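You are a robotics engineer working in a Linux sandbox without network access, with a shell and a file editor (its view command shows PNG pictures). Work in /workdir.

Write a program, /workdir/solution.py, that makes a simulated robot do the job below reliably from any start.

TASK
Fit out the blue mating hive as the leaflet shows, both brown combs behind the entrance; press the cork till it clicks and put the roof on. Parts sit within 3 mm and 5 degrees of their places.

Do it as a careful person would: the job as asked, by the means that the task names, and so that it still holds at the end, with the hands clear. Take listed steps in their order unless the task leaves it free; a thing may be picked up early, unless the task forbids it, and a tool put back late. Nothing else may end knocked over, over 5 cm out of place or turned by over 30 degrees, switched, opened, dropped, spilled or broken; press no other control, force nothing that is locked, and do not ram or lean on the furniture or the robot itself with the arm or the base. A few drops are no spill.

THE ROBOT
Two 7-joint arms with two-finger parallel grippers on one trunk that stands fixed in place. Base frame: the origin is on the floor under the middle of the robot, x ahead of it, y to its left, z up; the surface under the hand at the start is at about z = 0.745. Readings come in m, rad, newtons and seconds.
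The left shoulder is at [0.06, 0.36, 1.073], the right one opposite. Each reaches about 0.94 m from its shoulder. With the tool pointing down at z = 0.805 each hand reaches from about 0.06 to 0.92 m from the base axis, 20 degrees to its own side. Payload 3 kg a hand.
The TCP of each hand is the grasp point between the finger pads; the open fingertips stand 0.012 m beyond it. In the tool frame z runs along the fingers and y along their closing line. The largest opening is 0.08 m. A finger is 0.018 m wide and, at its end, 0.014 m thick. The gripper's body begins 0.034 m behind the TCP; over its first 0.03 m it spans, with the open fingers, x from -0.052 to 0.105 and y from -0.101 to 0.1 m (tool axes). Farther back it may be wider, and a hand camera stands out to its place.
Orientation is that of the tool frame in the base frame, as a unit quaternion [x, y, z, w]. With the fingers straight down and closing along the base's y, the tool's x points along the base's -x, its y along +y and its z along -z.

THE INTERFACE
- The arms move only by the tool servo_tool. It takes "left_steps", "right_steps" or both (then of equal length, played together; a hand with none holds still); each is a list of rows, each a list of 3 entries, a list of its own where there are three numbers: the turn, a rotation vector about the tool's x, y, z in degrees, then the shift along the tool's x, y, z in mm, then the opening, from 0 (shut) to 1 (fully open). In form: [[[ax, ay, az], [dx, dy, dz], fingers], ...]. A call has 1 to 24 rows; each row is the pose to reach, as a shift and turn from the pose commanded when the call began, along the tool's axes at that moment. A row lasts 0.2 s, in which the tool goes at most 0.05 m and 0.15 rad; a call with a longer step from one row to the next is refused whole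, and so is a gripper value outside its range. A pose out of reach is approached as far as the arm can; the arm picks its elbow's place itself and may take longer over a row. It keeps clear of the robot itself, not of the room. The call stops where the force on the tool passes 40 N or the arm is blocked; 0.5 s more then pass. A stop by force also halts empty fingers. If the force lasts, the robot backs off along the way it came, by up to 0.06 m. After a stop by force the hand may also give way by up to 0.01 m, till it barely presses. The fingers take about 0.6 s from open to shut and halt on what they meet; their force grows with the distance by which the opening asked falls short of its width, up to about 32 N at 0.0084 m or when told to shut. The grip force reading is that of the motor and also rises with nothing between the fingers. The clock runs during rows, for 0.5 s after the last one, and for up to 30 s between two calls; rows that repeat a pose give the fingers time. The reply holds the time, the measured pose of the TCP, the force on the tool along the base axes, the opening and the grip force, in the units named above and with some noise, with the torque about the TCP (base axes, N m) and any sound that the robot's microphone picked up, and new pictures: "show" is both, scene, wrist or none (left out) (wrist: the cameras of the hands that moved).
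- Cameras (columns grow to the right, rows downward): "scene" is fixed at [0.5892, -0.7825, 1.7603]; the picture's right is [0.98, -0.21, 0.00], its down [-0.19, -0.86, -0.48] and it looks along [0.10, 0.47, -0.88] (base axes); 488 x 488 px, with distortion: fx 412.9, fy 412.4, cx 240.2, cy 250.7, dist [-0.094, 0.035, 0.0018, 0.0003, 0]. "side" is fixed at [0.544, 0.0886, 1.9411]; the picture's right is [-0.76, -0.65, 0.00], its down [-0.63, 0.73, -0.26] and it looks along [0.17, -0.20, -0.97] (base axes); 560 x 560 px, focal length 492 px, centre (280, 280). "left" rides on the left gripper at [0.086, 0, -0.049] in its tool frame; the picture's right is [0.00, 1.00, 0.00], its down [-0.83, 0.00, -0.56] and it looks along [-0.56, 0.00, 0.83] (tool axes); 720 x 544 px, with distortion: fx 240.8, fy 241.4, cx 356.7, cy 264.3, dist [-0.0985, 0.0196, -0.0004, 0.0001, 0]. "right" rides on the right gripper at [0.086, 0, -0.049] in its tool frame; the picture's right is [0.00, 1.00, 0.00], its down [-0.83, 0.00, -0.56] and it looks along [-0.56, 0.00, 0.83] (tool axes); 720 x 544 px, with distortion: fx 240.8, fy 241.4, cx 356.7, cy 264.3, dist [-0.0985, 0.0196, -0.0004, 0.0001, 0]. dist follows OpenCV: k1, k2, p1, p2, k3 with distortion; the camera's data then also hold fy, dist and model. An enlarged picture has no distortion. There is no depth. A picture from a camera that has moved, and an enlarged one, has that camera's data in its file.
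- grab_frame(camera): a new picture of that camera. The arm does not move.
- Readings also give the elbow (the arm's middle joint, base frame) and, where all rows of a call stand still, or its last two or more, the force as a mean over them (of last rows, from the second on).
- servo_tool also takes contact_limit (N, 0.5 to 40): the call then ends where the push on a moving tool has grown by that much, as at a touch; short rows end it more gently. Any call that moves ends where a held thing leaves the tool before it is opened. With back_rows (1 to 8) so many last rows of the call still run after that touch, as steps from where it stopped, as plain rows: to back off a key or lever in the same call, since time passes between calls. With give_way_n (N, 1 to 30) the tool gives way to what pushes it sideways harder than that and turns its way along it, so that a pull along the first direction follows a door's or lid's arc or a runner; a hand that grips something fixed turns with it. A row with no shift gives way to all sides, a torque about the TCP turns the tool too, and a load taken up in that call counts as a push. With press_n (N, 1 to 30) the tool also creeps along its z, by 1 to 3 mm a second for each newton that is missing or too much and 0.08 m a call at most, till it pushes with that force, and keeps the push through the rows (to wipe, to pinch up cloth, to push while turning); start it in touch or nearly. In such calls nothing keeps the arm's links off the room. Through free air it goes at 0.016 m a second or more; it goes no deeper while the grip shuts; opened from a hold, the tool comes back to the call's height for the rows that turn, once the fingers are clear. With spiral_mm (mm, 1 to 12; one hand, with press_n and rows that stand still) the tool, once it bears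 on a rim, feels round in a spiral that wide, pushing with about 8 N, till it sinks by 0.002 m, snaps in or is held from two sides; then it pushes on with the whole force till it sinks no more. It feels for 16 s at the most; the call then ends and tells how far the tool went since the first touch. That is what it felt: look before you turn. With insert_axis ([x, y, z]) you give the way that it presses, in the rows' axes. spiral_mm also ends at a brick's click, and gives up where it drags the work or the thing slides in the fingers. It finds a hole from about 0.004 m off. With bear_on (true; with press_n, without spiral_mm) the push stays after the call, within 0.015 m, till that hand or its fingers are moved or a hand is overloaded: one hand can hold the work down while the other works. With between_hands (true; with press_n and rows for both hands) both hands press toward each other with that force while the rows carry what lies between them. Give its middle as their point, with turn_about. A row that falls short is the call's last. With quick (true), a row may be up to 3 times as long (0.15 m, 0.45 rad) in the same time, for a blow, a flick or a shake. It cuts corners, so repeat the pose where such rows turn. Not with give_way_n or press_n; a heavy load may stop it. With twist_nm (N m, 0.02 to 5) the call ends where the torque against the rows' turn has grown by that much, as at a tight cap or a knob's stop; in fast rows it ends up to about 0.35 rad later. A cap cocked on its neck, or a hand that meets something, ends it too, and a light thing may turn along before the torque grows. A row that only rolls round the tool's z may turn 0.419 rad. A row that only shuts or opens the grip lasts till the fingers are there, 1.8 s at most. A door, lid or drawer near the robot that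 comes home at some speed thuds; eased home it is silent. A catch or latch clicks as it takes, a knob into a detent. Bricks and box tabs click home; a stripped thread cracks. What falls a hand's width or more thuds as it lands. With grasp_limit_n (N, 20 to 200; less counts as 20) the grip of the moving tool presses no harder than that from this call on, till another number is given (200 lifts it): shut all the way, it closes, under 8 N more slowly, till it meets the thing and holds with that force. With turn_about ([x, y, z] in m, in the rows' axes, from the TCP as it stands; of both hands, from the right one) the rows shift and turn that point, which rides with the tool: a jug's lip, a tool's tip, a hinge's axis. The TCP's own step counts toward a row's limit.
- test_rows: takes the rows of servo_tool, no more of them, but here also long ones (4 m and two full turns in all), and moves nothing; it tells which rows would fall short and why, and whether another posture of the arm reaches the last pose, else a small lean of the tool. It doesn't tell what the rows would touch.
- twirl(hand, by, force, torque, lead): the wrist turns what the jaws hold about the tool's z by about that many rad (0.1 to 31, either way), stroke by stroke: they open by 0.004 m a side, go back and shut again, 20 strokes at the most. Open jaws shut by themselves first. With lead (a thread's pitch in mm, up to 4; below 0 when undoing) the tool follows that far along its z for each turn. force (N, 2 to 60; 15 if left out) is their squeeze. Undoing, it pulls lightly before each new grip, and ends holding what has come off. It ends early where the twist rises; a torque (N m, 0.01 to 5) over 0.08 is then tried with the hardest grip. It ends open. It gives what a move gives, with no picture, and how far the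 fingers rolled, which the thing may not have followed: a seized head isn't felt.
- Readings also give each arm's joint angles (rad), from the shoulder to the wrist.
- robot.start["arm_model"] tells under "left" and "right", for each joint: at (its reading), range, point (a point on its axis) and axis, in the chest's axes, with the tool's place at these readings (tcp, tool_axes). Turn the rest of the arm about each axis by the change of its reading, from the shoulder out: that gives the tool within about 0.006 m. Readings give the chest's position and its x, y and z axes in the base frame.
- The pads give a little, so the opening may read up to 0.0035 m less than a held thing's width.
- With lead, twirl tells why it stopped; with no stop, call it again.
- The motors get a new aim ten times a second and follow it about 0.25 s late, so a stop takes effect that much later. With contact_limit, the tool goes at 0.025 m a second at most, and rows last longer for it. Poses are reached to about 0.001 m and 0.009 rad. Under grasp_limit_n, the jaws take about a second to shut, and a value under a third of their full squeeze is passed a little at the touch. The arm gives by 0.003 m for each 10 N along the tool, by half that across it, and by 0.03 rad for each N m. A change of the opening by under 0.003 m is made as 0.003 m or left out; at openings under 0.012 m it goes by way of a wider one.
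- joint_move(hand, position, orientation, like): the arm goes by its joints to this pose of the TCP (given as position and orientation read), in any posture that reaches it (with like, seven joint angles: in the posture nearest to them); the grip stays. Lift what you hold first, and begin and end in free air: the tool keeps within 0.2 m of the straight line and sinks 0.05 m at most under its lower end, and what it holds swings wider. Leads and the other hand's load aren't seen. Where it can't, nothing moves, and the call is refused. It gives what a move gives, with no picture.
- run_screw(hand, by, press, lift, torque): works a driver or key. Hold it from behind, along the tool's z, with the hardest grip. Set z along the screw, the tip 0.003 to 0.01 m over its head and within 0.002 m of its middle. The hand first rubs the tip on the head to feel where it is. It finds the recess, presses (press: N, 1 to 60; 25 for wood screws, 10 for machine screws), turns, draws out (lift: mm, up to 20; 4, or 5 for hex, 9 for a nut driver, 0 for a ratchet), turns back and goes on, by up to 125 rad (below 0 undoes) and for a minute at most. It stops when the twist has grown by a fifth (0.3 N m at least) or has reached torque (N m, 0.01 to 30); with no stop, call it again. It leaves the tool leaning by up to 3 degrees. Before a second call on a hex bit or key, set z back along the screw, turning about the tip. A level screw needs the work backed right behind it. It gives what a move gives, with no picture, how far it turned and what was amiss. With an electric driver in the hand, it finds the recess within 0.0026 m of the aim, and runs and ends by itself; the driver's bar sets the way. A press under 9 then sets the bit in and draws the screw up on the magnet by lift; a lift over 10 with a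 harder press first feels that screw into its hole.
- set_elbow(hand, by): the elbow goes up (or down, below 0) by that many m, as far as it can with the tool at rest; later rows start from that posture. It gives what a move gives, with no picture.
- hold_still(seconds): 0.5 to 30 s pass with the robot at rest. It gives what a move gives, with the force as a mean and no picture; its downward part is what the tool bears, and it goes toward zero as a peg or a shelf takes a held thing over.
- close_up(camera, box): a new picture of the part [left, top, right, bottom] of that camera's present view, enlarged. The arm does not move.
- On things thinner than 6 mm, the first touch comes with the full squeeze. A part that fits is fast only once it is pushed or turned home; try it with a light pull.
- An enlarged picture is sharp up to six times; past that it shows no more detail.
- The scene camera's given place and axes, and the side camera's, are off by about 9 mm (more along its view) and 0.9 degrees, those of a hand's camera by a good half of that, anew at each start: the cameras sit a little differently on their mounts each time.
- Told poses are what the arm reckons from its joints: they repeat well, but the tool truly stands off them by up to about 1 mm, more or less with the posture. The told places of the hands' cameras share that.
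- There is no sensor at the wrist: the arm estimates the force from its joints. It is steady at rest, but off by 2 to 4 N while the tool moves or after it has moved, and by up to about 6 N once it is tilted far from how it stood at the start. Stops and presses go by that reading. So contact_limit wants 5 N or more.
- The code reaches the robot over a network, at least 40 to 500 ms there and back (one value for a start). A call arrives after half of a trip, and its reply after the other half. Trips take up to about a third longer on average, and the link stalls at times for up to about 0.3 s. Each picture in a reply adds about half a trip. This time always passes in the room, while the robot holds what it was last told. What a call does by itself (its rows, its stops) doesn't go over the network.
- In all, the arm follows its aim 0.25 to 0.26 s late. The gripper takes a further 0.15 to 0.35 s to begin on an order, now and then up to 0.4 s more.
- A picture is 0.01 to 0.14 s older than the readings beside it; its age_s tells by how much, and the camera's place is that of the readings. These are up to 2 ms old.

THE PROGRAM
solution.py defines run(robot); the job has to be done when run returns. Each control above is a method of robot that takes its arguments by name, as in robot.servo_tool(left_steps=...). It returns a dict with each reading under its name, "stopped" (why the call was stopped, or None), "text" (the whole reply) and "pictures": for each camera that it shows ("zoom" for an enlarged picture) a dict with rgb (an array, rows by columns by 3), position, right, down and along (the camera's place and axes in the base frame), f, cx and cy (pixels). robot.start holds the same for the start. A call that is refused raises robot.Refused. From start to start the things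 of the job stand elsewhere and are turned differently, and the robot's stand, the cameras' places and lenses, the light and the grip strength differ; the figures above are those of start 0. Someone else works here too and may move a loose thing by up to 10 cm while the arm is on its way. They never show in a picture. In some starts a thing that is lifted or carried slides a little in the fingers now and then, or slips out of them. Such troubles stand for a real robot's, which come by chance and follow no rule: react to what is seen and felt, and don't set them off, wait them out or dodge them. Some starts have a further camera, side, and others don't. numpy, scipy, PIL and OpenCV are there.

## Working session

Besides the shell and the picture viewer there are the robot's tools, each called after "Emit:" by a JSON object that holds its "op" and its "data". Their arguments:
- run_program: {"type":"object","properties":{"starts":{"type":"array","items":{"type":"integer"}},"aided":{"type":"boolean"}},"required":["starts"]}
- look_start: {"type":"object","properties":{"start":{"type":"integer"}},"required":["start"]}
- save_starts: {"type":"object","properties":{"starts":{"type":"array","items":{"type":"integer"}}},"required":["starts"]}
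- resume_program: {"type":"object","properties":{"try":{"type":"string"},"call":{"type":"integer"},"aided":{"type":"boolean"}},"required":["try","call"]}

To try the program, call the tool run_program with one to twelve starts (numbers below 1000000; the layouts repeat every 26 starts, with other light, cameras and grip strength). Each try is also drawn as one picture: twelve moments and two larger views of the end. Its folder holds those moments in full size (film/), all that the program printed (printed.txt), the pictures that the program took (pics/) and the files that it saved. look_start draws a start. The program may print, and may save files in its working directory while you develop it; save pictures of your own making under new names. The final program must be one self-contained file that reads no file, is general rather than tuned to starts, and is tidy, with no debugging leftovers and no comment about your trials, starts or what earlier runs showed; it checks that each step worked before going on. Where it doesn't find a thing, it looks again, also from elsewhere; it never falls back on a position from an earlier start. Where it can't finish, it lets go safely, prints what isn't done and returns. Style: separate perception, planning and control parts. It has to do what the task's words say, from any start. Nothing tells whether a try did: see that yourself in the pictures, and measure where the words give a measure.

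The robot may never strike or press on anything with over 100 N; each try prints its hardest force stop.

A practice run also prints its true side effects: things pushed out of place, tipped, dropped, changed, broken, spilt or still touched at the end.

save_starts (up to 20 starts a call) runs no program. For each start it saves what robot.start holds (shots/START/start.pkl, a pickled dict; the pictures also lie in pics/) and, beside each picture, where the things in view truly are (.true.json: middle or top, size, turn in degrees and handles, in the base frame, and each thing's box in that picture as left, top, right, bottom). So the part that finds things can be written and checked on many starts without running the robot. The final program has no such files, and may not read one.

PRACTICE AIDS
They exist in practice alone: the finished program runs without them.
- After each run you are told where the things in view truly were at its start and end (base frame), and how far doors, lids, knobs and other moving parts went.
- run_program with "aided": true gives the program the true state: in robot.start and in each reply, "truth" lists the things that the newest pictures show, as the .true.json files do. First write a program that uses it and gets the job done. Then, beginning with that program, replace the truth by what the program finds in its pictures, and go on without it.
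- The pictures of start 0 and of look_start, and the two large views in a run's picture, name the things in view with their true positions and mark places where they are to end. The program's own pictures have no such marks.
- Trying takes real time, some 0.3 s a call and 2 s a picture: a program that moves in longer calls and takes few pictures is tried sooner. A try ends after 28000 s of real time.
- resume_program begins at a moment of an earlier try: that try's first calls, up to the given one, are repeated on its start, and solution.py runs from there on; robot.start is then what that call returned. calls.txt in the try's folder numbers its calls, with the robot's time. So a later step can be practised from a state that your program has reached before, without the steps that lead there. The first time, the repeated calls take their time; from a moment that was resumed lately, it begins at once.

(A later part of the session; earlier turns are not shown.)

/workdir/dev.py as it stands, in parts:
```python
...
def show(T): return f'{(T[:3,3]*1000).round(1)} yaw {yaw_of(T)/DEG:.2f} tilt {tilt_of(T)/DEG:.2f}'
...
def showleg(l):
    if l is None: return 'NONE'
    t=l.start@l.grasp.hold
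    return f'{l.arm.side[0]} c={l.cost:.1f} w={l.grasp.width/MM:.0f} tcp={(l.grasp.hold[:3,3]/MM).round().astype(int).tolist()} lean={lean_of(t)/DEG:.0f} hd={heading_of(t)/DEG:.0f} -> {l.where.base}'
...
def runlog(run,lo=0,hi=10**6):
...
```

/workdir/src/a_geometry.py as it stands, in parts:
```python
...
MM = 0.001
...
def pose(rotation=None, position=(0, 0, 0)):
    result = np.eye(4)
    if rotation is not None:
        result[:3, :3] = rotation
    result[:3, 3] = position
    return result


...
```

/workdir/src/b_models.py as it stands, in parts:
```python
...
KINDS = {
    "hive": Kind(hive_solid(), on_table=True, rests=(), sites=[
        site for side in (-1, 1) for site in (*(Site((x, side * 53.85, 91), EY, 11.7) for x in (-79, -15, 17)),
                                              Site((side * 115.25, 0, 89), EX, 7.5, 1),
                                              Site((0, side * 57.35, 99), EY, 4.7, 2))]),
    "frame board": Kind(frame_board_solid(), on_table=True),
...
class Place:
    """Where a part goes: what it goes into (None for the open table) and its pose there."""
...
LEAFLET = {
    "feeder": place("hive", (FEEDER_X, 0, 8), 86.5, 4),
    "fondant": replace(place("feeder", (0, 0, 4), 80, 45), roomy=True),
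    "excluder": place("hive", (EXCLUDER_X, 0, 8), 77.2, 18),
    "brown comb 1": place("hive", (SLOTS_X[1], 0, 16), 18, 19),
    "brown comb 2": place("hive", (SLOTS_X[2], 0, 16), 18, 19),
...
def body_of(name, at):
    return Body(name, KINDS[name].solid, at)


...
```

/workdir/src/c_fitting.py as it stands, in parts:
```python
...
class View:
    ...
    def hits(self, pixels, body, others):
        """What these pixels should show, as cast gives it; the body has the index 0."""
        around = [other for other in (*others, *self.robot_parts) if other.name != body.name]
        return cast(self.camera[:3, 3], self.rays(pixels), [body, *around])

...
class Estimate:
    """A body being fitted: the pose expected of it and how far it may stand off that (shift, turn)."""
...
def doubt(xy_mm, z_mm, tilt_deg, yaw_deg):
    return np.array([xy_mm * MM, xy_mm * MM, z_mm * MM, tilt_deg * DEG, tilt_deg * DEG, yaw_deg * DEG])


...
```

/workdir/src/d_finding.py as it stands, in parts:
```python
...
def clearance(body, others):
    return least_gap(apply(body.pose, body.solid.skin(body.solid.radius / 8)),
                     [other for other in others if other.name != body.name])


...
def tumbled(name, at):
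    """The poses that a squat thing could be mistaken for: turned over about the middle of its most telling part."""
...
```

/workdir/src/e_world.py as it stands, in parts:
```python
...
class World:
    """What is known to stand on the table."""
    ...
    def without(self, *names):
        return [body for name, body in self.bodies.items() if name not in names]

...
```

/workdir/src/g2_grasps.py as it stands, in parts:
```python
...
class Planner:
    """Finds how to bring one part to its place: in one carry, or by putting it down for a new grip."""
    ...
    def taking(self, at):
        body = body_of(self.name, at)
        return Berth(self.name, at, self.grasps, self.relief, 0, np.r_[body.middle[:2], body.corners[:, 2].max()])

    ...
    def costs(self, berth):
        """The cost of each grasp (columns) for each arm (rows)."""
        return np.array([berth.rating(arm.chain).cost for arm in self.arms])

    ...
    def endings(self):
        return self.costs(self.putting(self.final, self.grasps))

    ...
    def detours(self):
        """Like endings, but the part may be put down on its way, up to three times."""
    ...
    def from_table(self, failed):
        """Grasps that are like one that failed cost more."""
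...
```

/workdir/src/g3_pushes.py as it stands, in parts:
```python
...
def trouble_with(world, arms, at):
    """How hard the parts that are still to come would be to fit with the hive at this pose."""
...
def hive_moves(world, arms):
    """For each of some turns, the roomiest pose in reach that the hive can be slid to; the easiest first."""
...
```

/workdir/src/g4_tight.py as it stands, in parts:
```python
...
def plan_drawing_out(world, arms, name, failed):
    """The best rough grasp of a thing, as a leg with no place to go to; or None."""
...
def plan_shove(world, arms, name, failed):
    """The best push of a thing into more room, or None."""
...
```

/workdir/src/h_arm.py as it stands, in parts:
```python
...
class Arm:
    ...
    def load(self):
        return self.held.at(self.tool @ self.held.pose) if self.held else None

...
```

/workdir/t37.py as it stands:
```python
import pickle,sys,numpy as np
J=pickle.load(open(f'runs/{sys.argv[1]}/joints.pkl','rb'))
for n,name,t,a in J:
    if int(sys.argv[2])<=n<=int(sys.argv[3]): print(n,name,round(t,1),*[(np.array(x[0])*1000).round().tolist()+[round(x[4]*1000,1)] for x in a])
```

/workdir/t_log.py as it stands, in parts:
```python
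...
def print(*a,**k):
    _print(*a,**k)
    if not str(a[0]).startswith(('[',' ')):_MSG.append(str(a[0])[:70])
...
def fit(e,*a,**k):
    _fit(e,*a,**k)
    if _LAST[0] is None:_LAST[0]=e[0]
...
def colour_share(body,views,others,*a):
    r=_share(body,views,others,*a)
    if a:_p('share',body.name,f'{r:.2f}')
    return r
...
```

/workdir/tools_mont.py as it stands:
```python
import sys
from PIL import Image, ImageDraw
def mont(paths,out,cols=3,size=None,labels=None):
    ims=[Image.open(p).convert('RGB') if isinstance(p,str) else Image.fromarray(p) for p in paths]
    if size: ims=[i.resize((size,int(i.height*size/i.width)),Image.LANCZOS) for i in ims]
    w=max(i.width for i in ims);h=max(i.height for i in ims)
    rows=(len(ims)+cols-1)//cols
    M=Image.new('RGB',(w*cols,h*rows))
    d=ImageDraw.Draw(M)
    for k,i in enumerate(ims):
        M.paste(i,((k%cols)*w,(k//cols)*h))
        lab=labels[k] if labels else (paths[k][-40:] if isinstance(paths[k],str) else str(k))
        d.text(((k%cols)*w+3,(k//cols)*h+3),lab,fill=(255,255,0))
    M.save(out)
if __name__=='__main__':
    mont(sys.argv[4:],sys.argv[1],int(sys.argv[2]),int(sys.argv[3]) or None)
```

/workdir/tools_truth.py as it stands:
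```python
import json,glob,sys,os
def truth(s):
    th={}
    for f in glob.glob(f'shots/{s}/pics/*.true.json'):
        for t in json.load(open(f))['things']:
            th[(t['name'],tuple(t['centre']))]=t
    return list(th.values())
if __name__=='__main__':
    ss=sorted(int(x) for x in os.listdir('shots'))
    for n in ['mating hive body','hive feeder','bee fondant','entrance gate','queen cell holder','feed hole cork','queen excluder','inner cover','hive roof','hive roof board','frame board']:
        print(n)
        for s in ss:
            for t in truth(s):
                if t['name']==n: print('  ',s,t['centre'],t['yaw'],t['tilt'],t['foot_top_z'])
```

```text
start 61: the program ran to its end; ended at 922 s after 400 calls; force stops 0; side effects: none; picture: runs/039_start61/film.png
truly, at the start (base frame, m): mating hive body middle [0.748, -0.127, 0.795], turned -5.0 degrees; yellow foundation frame middle [0.799, -0.41, 0.804], turned -87.0 degrees; brown comb frame middle [0.806, -0.539, 0.804], turned -87.0 degrees; brown comb frame middle [0.796, -0.367, 0.804], turned -87.0 degrees; yellow foundation frame middle [0.801, -0.453, 0.804], turned -87.0 degrees; yellow foundation frame middle [0.803, -0.496, 0.804], turned -87.0 degrees; queen excluder middle [0.794, -0.314, 0.799], turned -87.0 degrees; hive feeder middle [0.672, -0.575, 0.799], turned 138.0 degrees; bee fondant middle [0.664, -0.456, 0.79], turned -87.0 degrees; entrance gate middle [0.628, -0.411, 0.762], turned -102.0 degrees; inner cover middle [0.661, 0.218, 0.767], turned 64.0 degrees; queen cell holder middle [0.687, -0.38, 0.784], turned -87.0 degrees; hive roof middle [0.861, 0.238, 0.788], turned -87.0 degrees; feed hole cork middle [0.684, -0.325, 0.794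], turned -87.0 degrees; hive roof board middle [0.791, 0.234, 0.751], turned -87.0 degrees; frame board middle [0.735, -0.433, 0.79], turned -87.0 degrees
truly, at the end (base frame, m): mating hive body middle [0.748, -0.126, 0.795], turned -5.0 degrees; yellow foundation frame middle [0.654, -0.106, 0.799], turned -5.0 degrees; brown comb frame middle [0.686, -0.108, 0.799], turned -5.0 degrees; brown comb frame middle [0.718, -0.113, 0.799], turned -5.0 degrees; yellow foundation frame middle [0.75, -0.115, 0.799], turned -5.0 degrees; yellow foundation frame middle [0.781, -0.116, 0.799], turned -5.0 degrees; queen excluder middle [0.8, -0.119, 0.795], turned -5.0 degrees; hive feeder middle [0.833, -0.121, 0.795], turned 176.0 degrees; bee fondant middle [0.833, -0.121, 0.79], turned -2.0 degrees; entrance gate middle [0.696, -0.181, 0.779], turned -5.0 degrees; inner cover middle [0.748, -0.114, 0.849], turned -6.0 degrees; queen cell holder middle [0.7, -0.11, 0.837], turned -71.0 degrees; hive roof middle [0.748, -0.113, 0.862], turned -5.0 degrees; feed hole cork middle [0.832, -0.122, 0.847], turned -104.0 degrees; frame board middle [0.735, -0.433, 0.79], turned -87.0 degrees
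                                                                                                                                                                                                                                                                                                                                                                                                                                                                                                                                                                                                                                                                                                                                                                                                                                                                                                                                                                                                                                                                                                                                                                                                                                                                                                                                                                                                                                                                                                                                                                                                                                                                                                                                                                                                                                                                                                                                                                                                                                                                                                                                                                                                                                                                                                                                                                                                                                                                                                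                                                            The hive is fitted out.
[400 1910s] end
```

```bash
cd /workdir; cat pr.sh br.sh; grep -v '^ *$' runs/039_start52/printed.txt | cut -c1-230 | sed -n 18,75p
```

```text
#!/bin/bash
# pr.sh RUN [from] [count]
sed -E "s/stopped in row ([0-9]+) \((left|right) hand\): the force on the tool changed by as much as was asked; the commanded pose now lies on the row.s line, as far along as the tool got/touch@\1/g" runs/$1*/printed.txt | tail -n +${2:-1} | head -${3:-400} | cut -c1-${4:-190}
#!/bin/bash
# br.sh RUN: only the telling lines
./pr.sh $1 1 2000 ${2:-170} | grep -vE '\] (pin|share) |follow .* True|calibrate -> .* True|\] grip ->|^ *$|\] load .* 0\.[4-9]|^\[2[0-9] .*locate .* 0\.[5-9]|insert -> True|SEAT .* off [01]\.|step ====' 
[24 601s] step =========== feeder [ 0.6  0.6 -0.2] [-0.5  0.2  0. ]
[28 633s] locate feeder 0.64  [ 664. -651.  770.] yaw -82 
[34 654s] locate feeder 0.59  [ 664. -651.  770.] yaw -83 
[34 669s] from_table -> r c=11.9 w=3 tcp=[-4, 45, 81] lean=45 hd=97 to None lean=45 hd=90
[36 687s] follow feeder True 0.51/351 a0.55 [ 0.  -0.1  0.5] [ 0.1 -0.   0.1] 
[38 693s] follow feeder True 0.64/358 a0.64 [-1.1  0.9  0.4] [ 0.2  0.5 -0.5] 
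feeder: the jaws missed the feeder
[47 714s] locate feeder 0.64  [ 670. -668.  770.] yaw 103 
[53 736s] locate feeder 0.60  [ 670. -668.  770.] yaw 103 
[53 736s] from_table -> NONE
[53 739s] drag feeder
[53 771s] drag feeder
feeder: no hand can get at it
[57 809s] locate feeder 0.68  [ 670. -668.  770.] yaw 103 
[63 832s] locate feeder 0.62  [ 670. -667.  770.] yaw 103 
[63 832s] from_table -> NONE
[63 835s] drag feeder
[63 868s] drag feeder
feeder: no hand can get at it
[67 905s] locate feeder 0.69  [ 670. -667.  770.] yaw 103 
[73 926s] locate feeder 0.59  [ 670. -667.  770.] yaw 103 
[73 927s] from_table -> NONE
[73 930s] draw_out c=0.9 w=51 lean=12 hd=-42
[75 942s] follow feeder True 0.67/194 a0.67 [ 0.2  0.2 -0.1] [-0.  -0.2 -0.2] 
[77 945s] follow feeder True 0.63/207 a0.63 [-0.1 -0.1 -0.4] [-0.1  0.1  0.2] 
[78 950s]    reply stopped in row 19 (right hand): the force on the tool changed by as much as was asked; the commanded pose now lies on the row's line, as far along as the tool got stopped in row 19 (right hand): the force on the
feeder: the right hand touched something on its way down
[84 963s] locate feeder 0.67  [ 670. -669.  770.] yaw 102 
[90 986s] locate feeder 0.53  [ 669. -668.  770.] yaw 102 
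[90 986s] from_table -> NONE
[90 988s] drag feeder
[90 1025s] drag feeder
feeder: no hand can get at it
[94 1060s] locate feeder 0.68  [ 670. -669.  770.] yaw 102 
[100 1085s] locate feeder 0.57  [ 670. -669.  770.] yaw -77 
[100 1109s] from_table -> r c=13.8 w=3 tcp=[-6, 45, 83] lean=45 hd=103 to None lean=45 hd=90
[102 1129s] follow feeder True 0.52/349 a0.55 [-0.6 -0.2  0.9] [ 0.1  0.1 -0.1] 
[104 1136s] follow feeder True 0.60/357 a0.60 [ 0.3  1.1 -0.1] [ 0.3  0.5 -0. ] 
feeder: the jaws missed the feeder
[113 1155s] locate feeder 0.61  [ 676. -681.  770.] yaw 108 
[119 1174s] locate feeder 0.55  [ 676. -681.  770.] yaw 107 
[119 1175s] from_table -> NONE
[119 1177s] drag feeder
[119 1177s] draw_out c=4.6 w=4 lean=30 hd=93
[121 1184s] follow feeder True 0.63/339 a0.63 [-0.6  0.1 -0.9] [ 0.  -0.7 -0.2] 
[123 1188s] follow feeder True 0.67/373 a0.67 [ 0.5 -0.4  0.1] [-0.   0.1  0.2] 
[125 1193s] grip -> width 2.2 F [ 1.3 -1.6  0.8]
[126 1199s] put_aside feeder
[128 1245s]    reply None right hand out of reach, approached as far as the arm can: row 6 (row 6: the arm would meet the other arm; short by 0.004 m and 0.0 rad) F [ 0.9 -0.8 -0.5] z 972.4
feeder: the right arm did not get there: out of reach
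[128 1275s] from_hand -> NONE
[128 1275s] put_aside feeder
[129 1294s]    reply None right hand out of reach, approached as far as the arm can: row 1 (row 1: the arm would meet the other arm; short by 0.005 m and 0.0 rad) F [ 0.9 -0.4 -0.9] z 972.3
feeder: the right arm did not get there: out of reach
[129 1294s] put_aside feeder
[130 1297s]    reply None right hand out of reach, approached as far as the arm can: row 1 (row 1: the arm would meet the other arm; short by 0.005 m and 0.0 rad) F [ 0.7 -0.5 -0.7] z 972.3
feeder: the right arm did not get there: out of reach
[130 1297s] put_aside feeder
```

```bash
cd /workdir; grep -n "=========== gate" runs/039_start60/printed.txt; awk '/=========== gate/{f=1} f' runs/039_start60/printed.txt | cut -c1-200 | head -50
```

```text
132:[186 1099s] step =========== gate [-0.1  0.5  0.1] [0.  0.8 0.5]
[186 1099s] step =========== gate [-0.1  0.5  0.1] [0.  0.8 0.5]
[190 1112s] locate gate 0.82  [ 632. -393.  753.] yaw 173 
[196 1138s] locate gate 0.81  [ 632. -393.  754.] yaw 173 
[196 1142s] from_table -> NONE
[196 1146s] drag gate
[196 1146s] stroke gate [  -1. -150.    0.] lean 10
[198 1160s] follow gate True 0.61/169 a0.61 [-1.3 -2.3  1.3] [ 1.2 -0.1 -0.4] 
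[200 1169s]    reply stopped in row 9 (right hand): the force on the tool changed by as much as was asked; the commanded pose now lies on the row's line, as far along as the tool got stopped in row 9 
[211 1206s] locate gate 0.77  [ 631. -540.  754.] yaw 178 
[217 1225s] locate gate 0.75  [ 630. -541.  755.] yaw 177 
[217 1228s] from_table -> NONE
[217 1231s] drag gate
gate: no hand can get at it
[221 1250s] locate gate 0.73  [ 630. -540.  754.] yaw 176 
[227 1271s] locate gate 0.75  [ 630. -540.  754.] yaw 177 
[227 1273s] from_table -> NONE
[227 1277s] drag gate
gate: no hand can get at it
[231 1297s] locate gate 0.72  [ 631. -540.  754.] yaw 177 
[237 1326s] locate gate 0.73  [ 630. -540.  755.] yaw 177 
[237 1332s] from_table -> NONE
[237 1339s] drag gate
gate: no hand can get at it
[241 1356s] locate gate 0.77  [ 630. -540.  755.] yaw -2 
[247 1374s] locate gate 0.70  [ 630. -540.  755.] yaw 177 
[247 1377s] from_table -> NONE
[247 1381s] drag gate
gate: no hand can get at it
[251 1401s] locate gate 0.71  [ 630. -540.  754.] yaw 177 
[257 1420s] locate gate 0.76  [ 630. -540.  754.] yaw 176 
[257 1423s] from_table -> NONE
[257 1427s] drag gate
gate: no hand can get at it
[261 1446s] locate gate 0.71  [ 631. -540.  754.] yaw 177 
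[267 1466s] locate gate 0.73  [ 630. -540.  754.] yaw 177 
[267 1469s] from_table -> NONE
[267 1472s] drag gate
gate: no hand can get at it
[271 1488s] locate gate 0.70  [ 630. -540.  754.] yaw 176 
[277 1506s] locate gate 0.74  [ 630. -541.  754.] yaw 177 
[277 1508s] from_table -> NONE
[277 1511s] drag gate
gate: no hand can get at it
[281 1526s] locate gate 0.77  [ 630. -541.  754.] yaw 176 
[287 1545s] locate gate 0.75  [ 631. -541.  754.] yaw 177 
[287 1548s] from_table -> NONE
[287 1552s] drag gate
gate: no hand can get at it
[291 1571s] locate gate 0.80  [ 630. -540.  754.] yaw 178 
[297 1591s] locate gate 0.75  [ 630. -540.  755.] yaw 177 
```

```bash
cd /workdir; ls runs/039_start52 | head -40; python3 t37.py 039_start52 34 42; python3 t37.py 039_start52 112 130;  python3 tools_mont.py v/m.png 3 520 runs/039_start52/o028_lfeeder.jpg runs/039_start52/o034_lfeeder.jpg runs/039_start52/o036_ffeeder.jpg runs/039_start52/o038_ffeeder.jpg runs/039_start52/o104_ffeeder.jpg runs/039_start52/o123_ffeeder.jpg; grep -n "^39\|^40\|^41" runs/039_start52/calls.txt | cut -c1-300
```

```text
calls.txt
film
film.png
joints.pkl
log.pkl
o026_lfeeder.jpg
o028_lfeeder.jpg
o030_lfeeder.jpg
o032_lfeeder.jpg
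o034_lfeeder.jpg
o036_ffeeder.jpg
o038_ffeeder.jpg
o045_lfeeder.jpg
o047_lfeeder.jpg
o049_lfeeder.jpg
o051_lfeeder.jpg
o053_lfeeder.jpg
o055_lfeeder.jpg
o057_lfeeder.jpg
o059_lfeeder.jpg
o061_lfeeder.jpg
o063_lfeeder.jpg
o065_lfeeder.jpg
o067_lfeeder.jpg
o069_lfeeder.jpg
o071_lfeeder.jpg
o073_lfeeder.jpg
o075_ffeeder.jpg
o077_ffeeder.jpg
o082_lfeeder.jpg
o084_lfeeder.jpg
o086_lfeeder.jpg
o088_lfeeder.jpg
o090_lfeeder.jpg
o092_lfeeder.jpg
o094_lfeeder.jpg
o096_lfeeder.jpg
o098_lfeeder.jpg
o100_lfeeder.jpg
o102_ffeeder.jpg
35 servo_tool 123.3 [686.0, 35.0, 977.0, 80.0] [613.0, -598.0, 893.0, 12.8]
37 servo_tool 129.1 [685.0, 34.0, 977.0, 80.0] [612.0, -597.0, 796.0, 12.8]
39 servo_tool 132.0 [686.0, 34.0, 977.0, 80.0] [614.0, -619.0, 774.0, 12.8]
40 servo_tool 133.2 [686.0, 34.0, 977.0, 80.0] [614.0, -619.0, 774.0, 0.0]
41 servo_tool 134.4 [686.0, 34.0, 977.0, 80.0] [614.0, -619.0, 774.0, 13.0]
42 servo_tool 136.8 [686.0, 34.0, 976.0, 80.0] [611.0, -597.0, 893.0, 13.0]
112 servo_tool 415.2 [686.0, 34.0, 977.0, 80.0] [694.0, -659.0, 897.0, 13.0]
114 servo_tool 422.1 [686.0, 34.0, 977.0, 80.0] [710.0, -636.0, 898.0, 13.0]
116 servo_tool 426.0 [686.0, 34.0, 977.0, 80.0] [625.0, -655.0, 897.0, 13.0]
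118 servo_tool 430.3 [686.0, 34.0, 977.0, 80.0] [678.0, -738.0, 898.0, 13.0]
120 servo_tool 439.8 [686.0, 34.0, 977.0, 80.0] [646.0, -772.0, 892.0, 11.0]
122 servo_tool 443.1 [685.0, 34.0, 977.0, 80.0] [646.0, -771.0, 839.0, 11.0]
124 servo_tool 447.9 [686.0, 34.0, 977.0, 80.0] [644.0, -741.0, 788.0, 11.0]
125 servo_tool 448.9 [686.0, 34.0, 977.0, 80.0] [644.0, -741.0, 788.0, 2.2]
126 servo_tool 452.6 [686.0, 34.0, 977.0, 80.0] [646.0, -771.0, 840.0, 2.2]
127 servo_tool 471.4 [686.0, 35.0, 976.0, 80.0] [676.0, -354.0, 972.0, 2.2]
128 servo_tool 473.3 [686.0, 35.0, 976.0, 80.0] [614.0, -236.0, 972.0, 2.2]
129 servo_tool 487.8 [686.0, 35.0, 977.0, 80.0] [614.0, -237.0, 972.0, 2.2]
130 servo_tool 489.2 [686.0, 34.0, 977.0, 80.0] [614.0, -237.0, 972.0, 2.2]
39:39 132.0 s servo_tool
40:40 133.2 s servo_tool
41:41 134.4 s servo_tool
```

View /workdir/v/m.png

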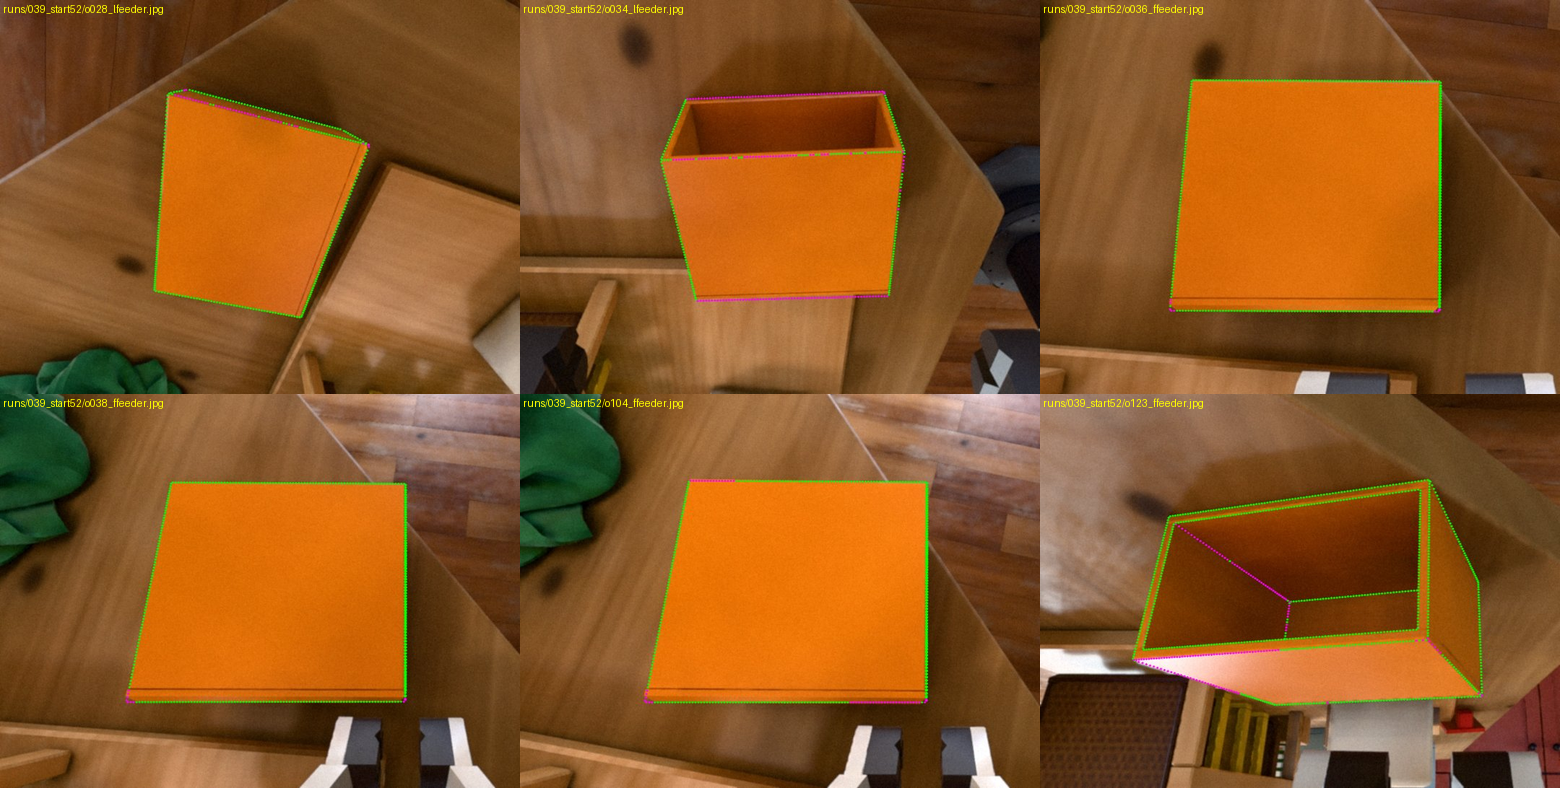

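```bash
cd /workdir; cat > t48.py <<'EOF'
from dev import *
V,ms=runlog('039_start52',0,120)
for ks in ((26,28),(26,28,30,32,34),(45,47),(45,47,49,51,53),(92,94,96,98,100),(111,113,115,117,119)):
    vs=[V[k] for k in ks];w=V[ks[-1]].world;at=w['feeder'].pose;others=w.without('feeder');print(ks)
    for T in tumbled('feeder',at):
        e=Estimate(body_of('feeder',T),doubt(20,10,15,15));fit([e],vs,others,(8,5,3,2,1.5,.8,.6))
        if e.support>0.4:print('   z-axis',e.body.pose[:3,2].round(2),f'sup {e.support:.2f} found {e.found_worth:.0f} bare {e.bare_worth:.0f} exp {e.expected_worth:.0f} tint {colour_share(e.body,vs,others):.2f} gap {clearance(e.body,others)*1000:.1f}')
EOF
export OMP_NUM_THREADS=1 OPENBLAS_NUM_THREADS=1; python3 t48.py; python3 tools_mont.py v/m.png 3 520 runs/039_start60/o190_lgate.jpg runs/039_start60/o196_lgate.jpg runs/039_start60/o198_fgate.jpg runs/039_start60/o211_lgate.jpg runs/039_start60/o215_lgate.jpg runs/039_start60/o217_lgate.jpg
```

```text
(26, 28)
   z-axis [-0.13  0.99 -0.01] sup 0.64 found 280 bare 380 exp 430 tint 0.93 gap -0.3
   z-axis [-0.13  0.99 -0.01] sup 0.64 found 280 bare 380 exp 430 tint 0.93 gap -0.3
   z-axis [ 0.13 -0.99  0.01] sup 0.64 found 249 bare 352 exp 382 tint 0.91 gap -0.5
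   z-axis [ 0.13 -0.99  0.01] sup 0.64 found 249 bare 352 exp 382 tint 0.91 gap -0.5
(26, 28, 30, 32, 34)
   z-axis [ 0.12 -0.99  0.01] sup 0.60 found 701 bare 937 exp 1164 tint 0.92 gap -0.5
   z-axis [ 0.12 -0.99  0.01] sup 0.60 found 701 bare 937 exp 1164 tint 0.91 gap -0.5
   z-axis [-0.12  0.99 -0.01] sup 0.59 found 741 bare 976 exp 1250 tint 0.92 gap -0.1
   z-axis [-0.12  0.99 -0.01] sup 0.59 found 741 bare 975 exp 1250 tint 0.92 gap -0.1
(45, 47)
(45, 47, 49, 51, 53)
   z-axis [-0.23  0.97 -0.01] sup 0.55 found 691 bare 920 exp 1252 tint 0.91 gap -0.2
   z-axis [-0.23  0.97 -0.01] sup 0.55 found 690 bare 919 exp 1252 tint 0.92 gap -0.2
   z-axis [ 0.23 -0.97  0.02] sup 0.60 found 699 bare 910 exp 1158 tint 0.90 gap -0.9
   z-axis [ 0.23 -0.97  0.02] sup 0.60 found 699 bare 910 exp 1158 tint 0.90 gap -0.9
(92, 94, 96, 98, 100)
   z-axis [-0.22  0.98 -0.  ] sup 0.57 found 718 bare 930 exp 1252 tint 0.93 gap -0.5
   z-axis [-0.22  0.98 -0.  ] sup 0.57 found 718 bare 930 exp 1252 tint 0.92 gap -0.5
   z-axis [ 0.22 -0.98  0.01] sup 0.57 found 673 bare 851 exp 1162 tint 0.93 gap -0.8
   z-axis [ 0.22 -0.98  0.01] sup 0.57 found 673 bare 851 exp 1162 tint 0.93 gap -0.8
(111, 113, 115, 117, 119)
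   z-axis [-0.3   0.95 -0.  ] sup 0.54 found 690 bare 897 exp 1265 tint 0.90 gap 0.2
   z-axis [-0.3   0.95 -0.  ] sup 0.54 found 690 bare 897 exp 1265 tint 0.89 gap 0.2
   z-axis [ 0.3  -0.95  0.01] sup 0.55 found 654 bare 852 exp 1168 tint 0.90 gap -0.5
   z-axis [ 0.3  -0.95  0.01] sup 0.55 found 654 bare 852 exp 1168 tint 0.89 gap -0.5
```

View /workdir/v/m.png

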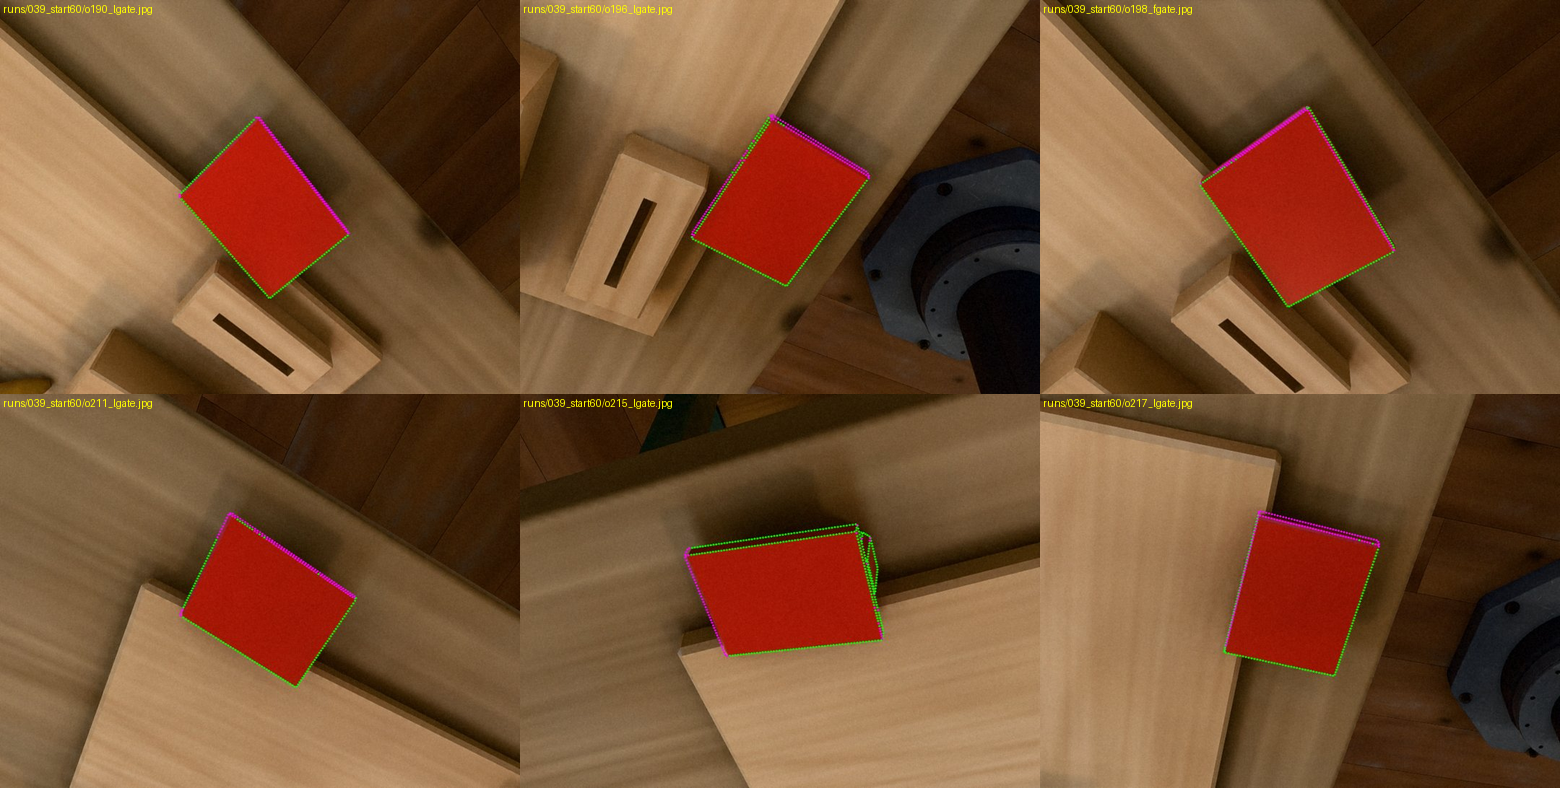

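```bash
cd /workdir; cat > t49.py <<'EOF'
from dev import *
def stray_edges(body, views, others):
    total = []
    for view in views:
        pixels, tangents, plainness = view.edges
        first, second = (view.hits(pixels + side * tangents[:, ::-1] * (-3, 3), body, others) for side in (-1, 1))
        flat = (first[3] == 0) & (second[3] == 0) & ((first[1] * second[1]).sum(1) > 0.99)
        flat[flat] = np.abs(first[0][flat] - second[0][flat]) < 8 * MM
        total.append(round(plainness[flat].sum()))
    return total
if __name__=='__main__':
  V,ms=runlog('039_start52',0,120)
  for ks in ((26,28),(26,28,30,32,34),(45,47,49,51,53),(92,94,96,98,100),(111,113,115,117,119)):
    vs=[V[k] for k in ks];w=V[ks[-1]].world;at=w['feeder'].pose;others=w.without('feeder');print(ks)
    for T in tumbled('feeder',at):
        e=Estimate(body_of('feeder',T),doubt(20,10,15,15));fit([e],vs,others,(8,5,3,2,1.5,.8,.6));t=time.time()
        if e.support>0.4 and e.body.pose[2,0]>0:print('   z-axis',e.body.pose[:3,2].round(2),f'sup {e.support:.2f} found {e.found_worth:.0f}',stray_edges(e.body,vs,others),'%.1fs'%(time.time()-t))
EOF
cat > t50.py <<'EOF'
from dev import *
S=pickle.load(open('runs/039_start60/snaps.pkl','rb'))['gate']
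V,ms=runlog('039_start60',186,230)
class R: start=dict(S['start'])
import copy
R.start['pictures']={k:dict(v,rgb=np.zeros(v['rgb'])) for k,v in S['start']['pictures'].items()}
for a in S['arms']:R.start.update(a['reply'])
R.start['text']=''
A=[Arm(R,h) for h in('left','right')]
for n in (198,219):
    w=V[n].world;w.table=S['table'];P=Planner(w,A,'gate',LEAFLET['gate']);t=time.time()
    print(n,show(w['gate'].pose),w['gate'].pose[:3,1],'endings',P.endings.min(1),'taking',P.costs(P.taking(w['gate'].pose)).min(1),'detours',P.detours.min(1))
    print('draw',plan_drawing_out(w,A,'gate',[]),'shove',plan_shove(w,A,'gate',[]))
    print('trouble',trouble_with(w,A,w['hive'].pose),[ (show(at),round(trouble_with(w,A,at),1)) for at in hive_moves(w,A)[:6]],time.time()-t)
S0=pickle.load(open('runs/039_start60/snaps.pkl','rb'))['feeder'];w=World();w.bodies={k:body_of(k,T) for k,T in S0['poses'].items()};w.bases=S0['bases'];w.table=S0['table']
print({k:(b.middle*1000).round().tolist() for k,b in w.bodies.items() if KINDS[k].on_table or KINDS[k].lid})
print('start trouble',trouble_with(w,A,w['hive'].pose),[ (show(at),round(trouble_with(w,A,at),1),showleg(Planner(w,A,'hive',Place(None,at)).from_table([]))) for at in hive_moves(w,A)[:6]])
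EOF
export OMP_NUM_THREADS=1 OPENBLAS_NUM_THREADS=1; python3 t49.py & python3 t50.py > /tmp/o50; wait; cat /tmp/o50; grep -l "gate" runs/*_start{8,34}/printed.txt | xargs grep -h "slide\|=== gate\|fitted\|Not done" | cut -c1-200 | tail
```

```text
(26, 28)
   z-axis [-0.13  0.99 -0.01] sup 0.64 found 280 [598, 662] 0.1s
   z-axis [ 0.13 -0.99  0.01] sup 0.64 found 249 [568, 647] 0.1s
(26, 28, 30, 32, 34)
   z-axis [ 0.12 -0.99  0.01] sup 0.60 found 701 [565, 588, 395, 931, 771] 0.3s
   z-axis [-0.12  0.99 -0.01] sup 0.59 found 741 [598, 649, 368, 961, 1472] 0.3s
(45, 47, 49, 51, 53)
   z-axis [-0.23  0.97 -0.01] sup 0.55 found 691 [481, 573, 442, 814, 1384] 0.3s
   z-axis [ 0.23 -0.97  0.02] sup 0.60 found 699 [466, 563, 443, 818, 692] 0.3s
(92, 94, 96, 98, 100)
   z-axis [-0.22  0.98 -0.  ] sup 0.57 found 718 [716, 721, 489, 828, 1505] 0.3s
   z-axis [ 0.22 -0.98  0.01] sup 0.57 found 673 [691, 704, 507, 904, 748] 0.3s
(111, 113, 115, 117, 119)
   z-axis [-0.3   0.95 -0.  ] sup 0.54 found 690 [579, 613, 478, 866, 1423] 0.3s
   z-axis [ 0.3  -0.95  0.01] sup 0.55 found 654 [581, 595, 469, 906, 641] 0.3s
198 [ 628.4 -419.7  758.8] yaw 173.36 tilt 81.24 [-0.017 -0.151  0.988] endings [inf inf] taking [  inf 0.974] detours [inf inf]
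draw Leg(cost=np.float64(0.18781762354966877), arm=<dev.Arm object at 0x7fe9e0cfcb90>, grasp=Grasp(hold=array([[ 0.989,  0.109, -0.104,  0.007],
       [-0.087, -0.151, -0.985,  0.001],
       [-0.123,  0.982, -0.14 ,  0.026],
       [ 0.   ,  0.   ,  0.   ,  1.   ]]), width=np.float64(0.054853983085201966), opening=np.float64(0.061853983085201965), cost=np.float64(0.1507220884809214), standoff=0.06, slack=1.0, squeeze=200), start=array([[-0.993, -0.017,  0.115,  0.628],
       [ 0.116, -0.151,  0.982, -0.42 ],
       [ 0.   ,  0.988,  0.152,  0.759],
       [ 0.   ,  0.   ,  0.   ,  1.   ]]), where=None) shove Shove(cost=np.float64(1.36932235979103), arm=<dev.Arm object at 0x7fe9e0cfcb90>, tool=array([[-1.   ,  0.007,  0.   ,  0.632],
       [ 0.007,  1.   ,  0.   , -0.344],
       [ 0.   ,  0.   , -1.   ,  0.76 ],
       [ 0.   ,  0.   ,  0.   ,  1.   ]]), opening=np.float64(0.0), way=array([-0.001, -0.084,  0.   ]))
trouble 164.4525849048565 [] 15.196808338165283
219 [ 629.  -567.5  759.3] yaw 177.03 tilt 81.88 [-0.005 -0.141  0.99 ] endings [inf inf] taking [ inf 0.67] detours [inf inf]
draw Leg(cost=np.float64(0.16321553171113717), arm=<dev.Arm object at 0x7fe9e0cfcb90>, grasp=Grasp(hold=array([[-0.048,  0.999, -0.003,  0.   ],
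       [ 0.141,  0.004, -0.99 ,  0.005],
       [-0.989, -0.048, -0.141,  0.046],
       [ 0.   ,  0.   ,  0.   ,  1.   ]]), width=np.float64(0.040767254808525166), opening=np.float64(0.047767254808525166), cost=np.float64(0.11444898883196672), standoff=0.06, slack=1.0, squeeze=200), start=array([[-0.999, -0.005,  0.054,  0.629],
       [ 0.054, -0.141,  0.988, -0.567],
       [ 0.003,  0.99 ,  0.141,  0.759],
       [ 0.   ,  0.   ,  0.   ,  1.   ]]), where=None) shove None
trouble 164.4525849048565 [] 9.76822566986084
{'hive': [834.0, -111.0, 795.0], 'frame board': [780.0, -446.0, 790.0], 'roof': [921.0, 269.0, 788.0], 'inner cover': [740.0, 254.0, 767.0], 'roof board': [853.0, -2.0, 751.0]}
start trouble 175.90270769292573 []
[24 116s] slide r c=0.4 w=12 tcp=[-15, 54, 92] lean=0 hd=107 to None lean=0 hd=87 [ 0.69 -0.06] 87
[174 666s] step =========== gate [ 0.   0.2 -0.2] [-0.1  0.7  0.7]
Not done: gate, cork
[24 128s] slide r c=0.4 w=12 tcp=[-15, 54, 92] lean=0 hd=107 to None lean=0 hd=87 [ 0.69 -0.06] 87
[231 769s] step =========== gate [ 0.2  0.2 -0.3] [0.  0.6 0.5]
The hive is fitted out.
```

```bash
cd /workdir; for d in runs/03[5679]_*; do s=${d##*start}; echo "$((s%26)) $s $(grep -m1 'locate roof board' $d/printed.txt | cut -d']' -f2- | cut -c19-70) | $(grep -m1 'locate roof 0' $d/printed.txt | cut -d']' -f2- | cut -c13-60)"; done | sort -n
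```

```text
0 26  0.69  [799. 270. 751.] yaw 90  true[-0.8  0.1 -0.1] |  0.86  [869. 270. 789.] yaw 90  true[-0.8  0.4  
0 52  0.66  [801. 271. 751.] yaw 90  |  0.88  [871. 271. 788.] yaw 90 
1 53  0.68  [774. 155. 751.] yaw 107  |  0.86  [861. 108. 788.] yaw 138 
2 28  0.64  [806. 151. 751.] yaw 98  true[ 0.8 -3.5 -0.1] |  0.83  [920.  77. 786.] yaw 90  true[-1.3 -1.3  
2 54  0.61  [805. 155. 751.] yaw 98  |  0.84  [922.  78. 783.] yaw 90 
3 55  0.78  [799. 220. 751.] yaw 90  |  0.84  [929. 185. 789.] yaw 39 
4 30  0.66  [773. 133. 751.] yaw 95  true[ 1.5 -0.3 -0. ] |  0.87  [909. 128. 785.] yaw 88  true[ 1.6 -0.3 -
4 56  0.62  [773. 133. 751.] yaw 95  |  0.80  [908. 128. 785.] yaw 88 
5 5  0.76  [800. 221. 751.] yaw 90  true[ 0.3  0.7 -0.1] |  0.95  [900. 195. 788.] yaw 1  true[1.6 0.4 0.1]
5 57  0.70  [799. 221. 751.] yaw 90  |  0.91  [897. 195. 789.] yaw 1 
6 58  0.67  [858. 253. 751.] yaw 87  |  0.87  [927. 249. 788.] yaw 86 
7 33  0.68  [846. 219. 751.] yaw 90  true[-3.9 -0.8 -0. ] |  0.83  [932. 149. 788.] yaw 103  true[0.3 0.4 0.
7 59  0.59  [851. 221. 751.] yaw 91  |  0.76  [931. 149. 790.] yaw 103 
8 60  0.48  [853.  -2. 751.] yaw 89  |  0.82  [921. 269. 788.] yaw 90 
9 61  0.68  [790. 234. 751.] yaw 93  |  0.86  [860. 236. 788.] yaw 93 
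10 10  0.55  [847. 269. 751.] yaw 87  true[ 4.9 -0.1 -0.1] |  0.84  [956. 226. 785.] yaw 71  true[ 3.5 -0.1 -
11 11  0.71  [827. 257. 751.] yaw 86  true[ 0.9 -1.  -0. ] |  0.89  [897. 253. 787.] yaw 86  true[ 1.7  0.4 -
12 38  0.60  [ 780. -450.  751.] yaw 92  true[ -69.2 -688. |  0.86  [925. 227. 788.] yaw 100  true[-0.3  1.  
13 13  0.80  [850. 271. 751.] yaw 90  |  0.92  [939. 177. 785.] yaw 6 
13 39  0.66  [852. 269. 751.] yaw 90  |  0.92  [940. 178. 784.] yaw 6 
14 14  0.76  [786. 213. 751.] yaw 93  |  0.90  [944. 180. 784.] yaw 85 
14 40  0.85  [784. 214. 751.] yaw 93  |  0.88  [943. 182. 784.] yaw 85 
15 15  0.66  [780. 141. 751.] yaw 101  |  0.87  [895. 119. 787.] yaw 114 
15 41  0.64  [778. 140. 751.] yaw 101  |  0.78  [893. 118. 788.] yaw 114 
16 16  0.71  [790. 234. 751.] yaw 85  |  0.86  [859. 228. 788.] yaw 85 
16 42  0.66  [789. 234. 751.] yaw 85  |  0.88  [859. 229. 788.] yaw 85 
17 17  0.64  [851. 268. 751.] yaw 90  |  0.93  [925. 240. 788.] yaw 9 
17 43  0.70  [849. 269. 751.] yaw 90  |  0.88  [924. 240. 788.] yaw 9 
18 18  0.64  [793. 256. 751.] yaw 92  |  0.81  [917. 253. 788.] yaw 86 
18 44  0.62  [794. 255. 751.] yaw 92  |  0.88  [918. 253. 788.] yaw 86 
19 19  0.64  [852. 247. 751.] yaw 86  |  0.82  [887. 181. 787.] yaw 92 
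19 45  0.70  [853. 247. 751.] yaw 85  |  0.88  [888. 180. 788.] yaw 92 
20 20  0.84  [785. 202. 751.] yaw 86  |  0.83  [926. 167. 785.] yaw 86 
20 46  0.56  [785. 203. 751.] yaw 86  |  0.88  [927. 169. 784.] yaw 86 
21 21  0.73  [855. 255. 751.] yaw 88  |  0.87  [924. 252. 788.] yaw 87 
21 47  0.60  [855. 253. 751.] yaw 87  |  0.63  [926. 250. 789.] yaw 87 
22 22  0.79  [831. 253. 751.] yaw 97  |  0.85  [904. 263. 787.] yaw 97 
22 48  0.69  [834. 253. 751.] yaw 97  |  0.87  [903. 262. 788.] yaw 96 
23 23  0.78  [745. 235. 751.] yaw 95  |  0.85  [890. 233. 789.] yaw 142 
23 49  0.73  [746. 235. 751.] yaw 95  |  0.86  [890. 233. 789.] yaw 142 
24 24  0.70  [799. 268. 751.] yaw 90  |  0.89  [896. 231. 788.] yaw 162 
24 50  0.65  [802. 268. 751.] yaw 90  |  0.81  [899. 230. 787.] yaw 162 
25 25  0.83  [803. 199. 751.] yaw 90  |  0.87  [873.  76. 788.] yaw 87 
25 51  0.73  [805. 197. 751.] yaw 90  |  0.81  [873.  75. 789.] yaw 87 
```

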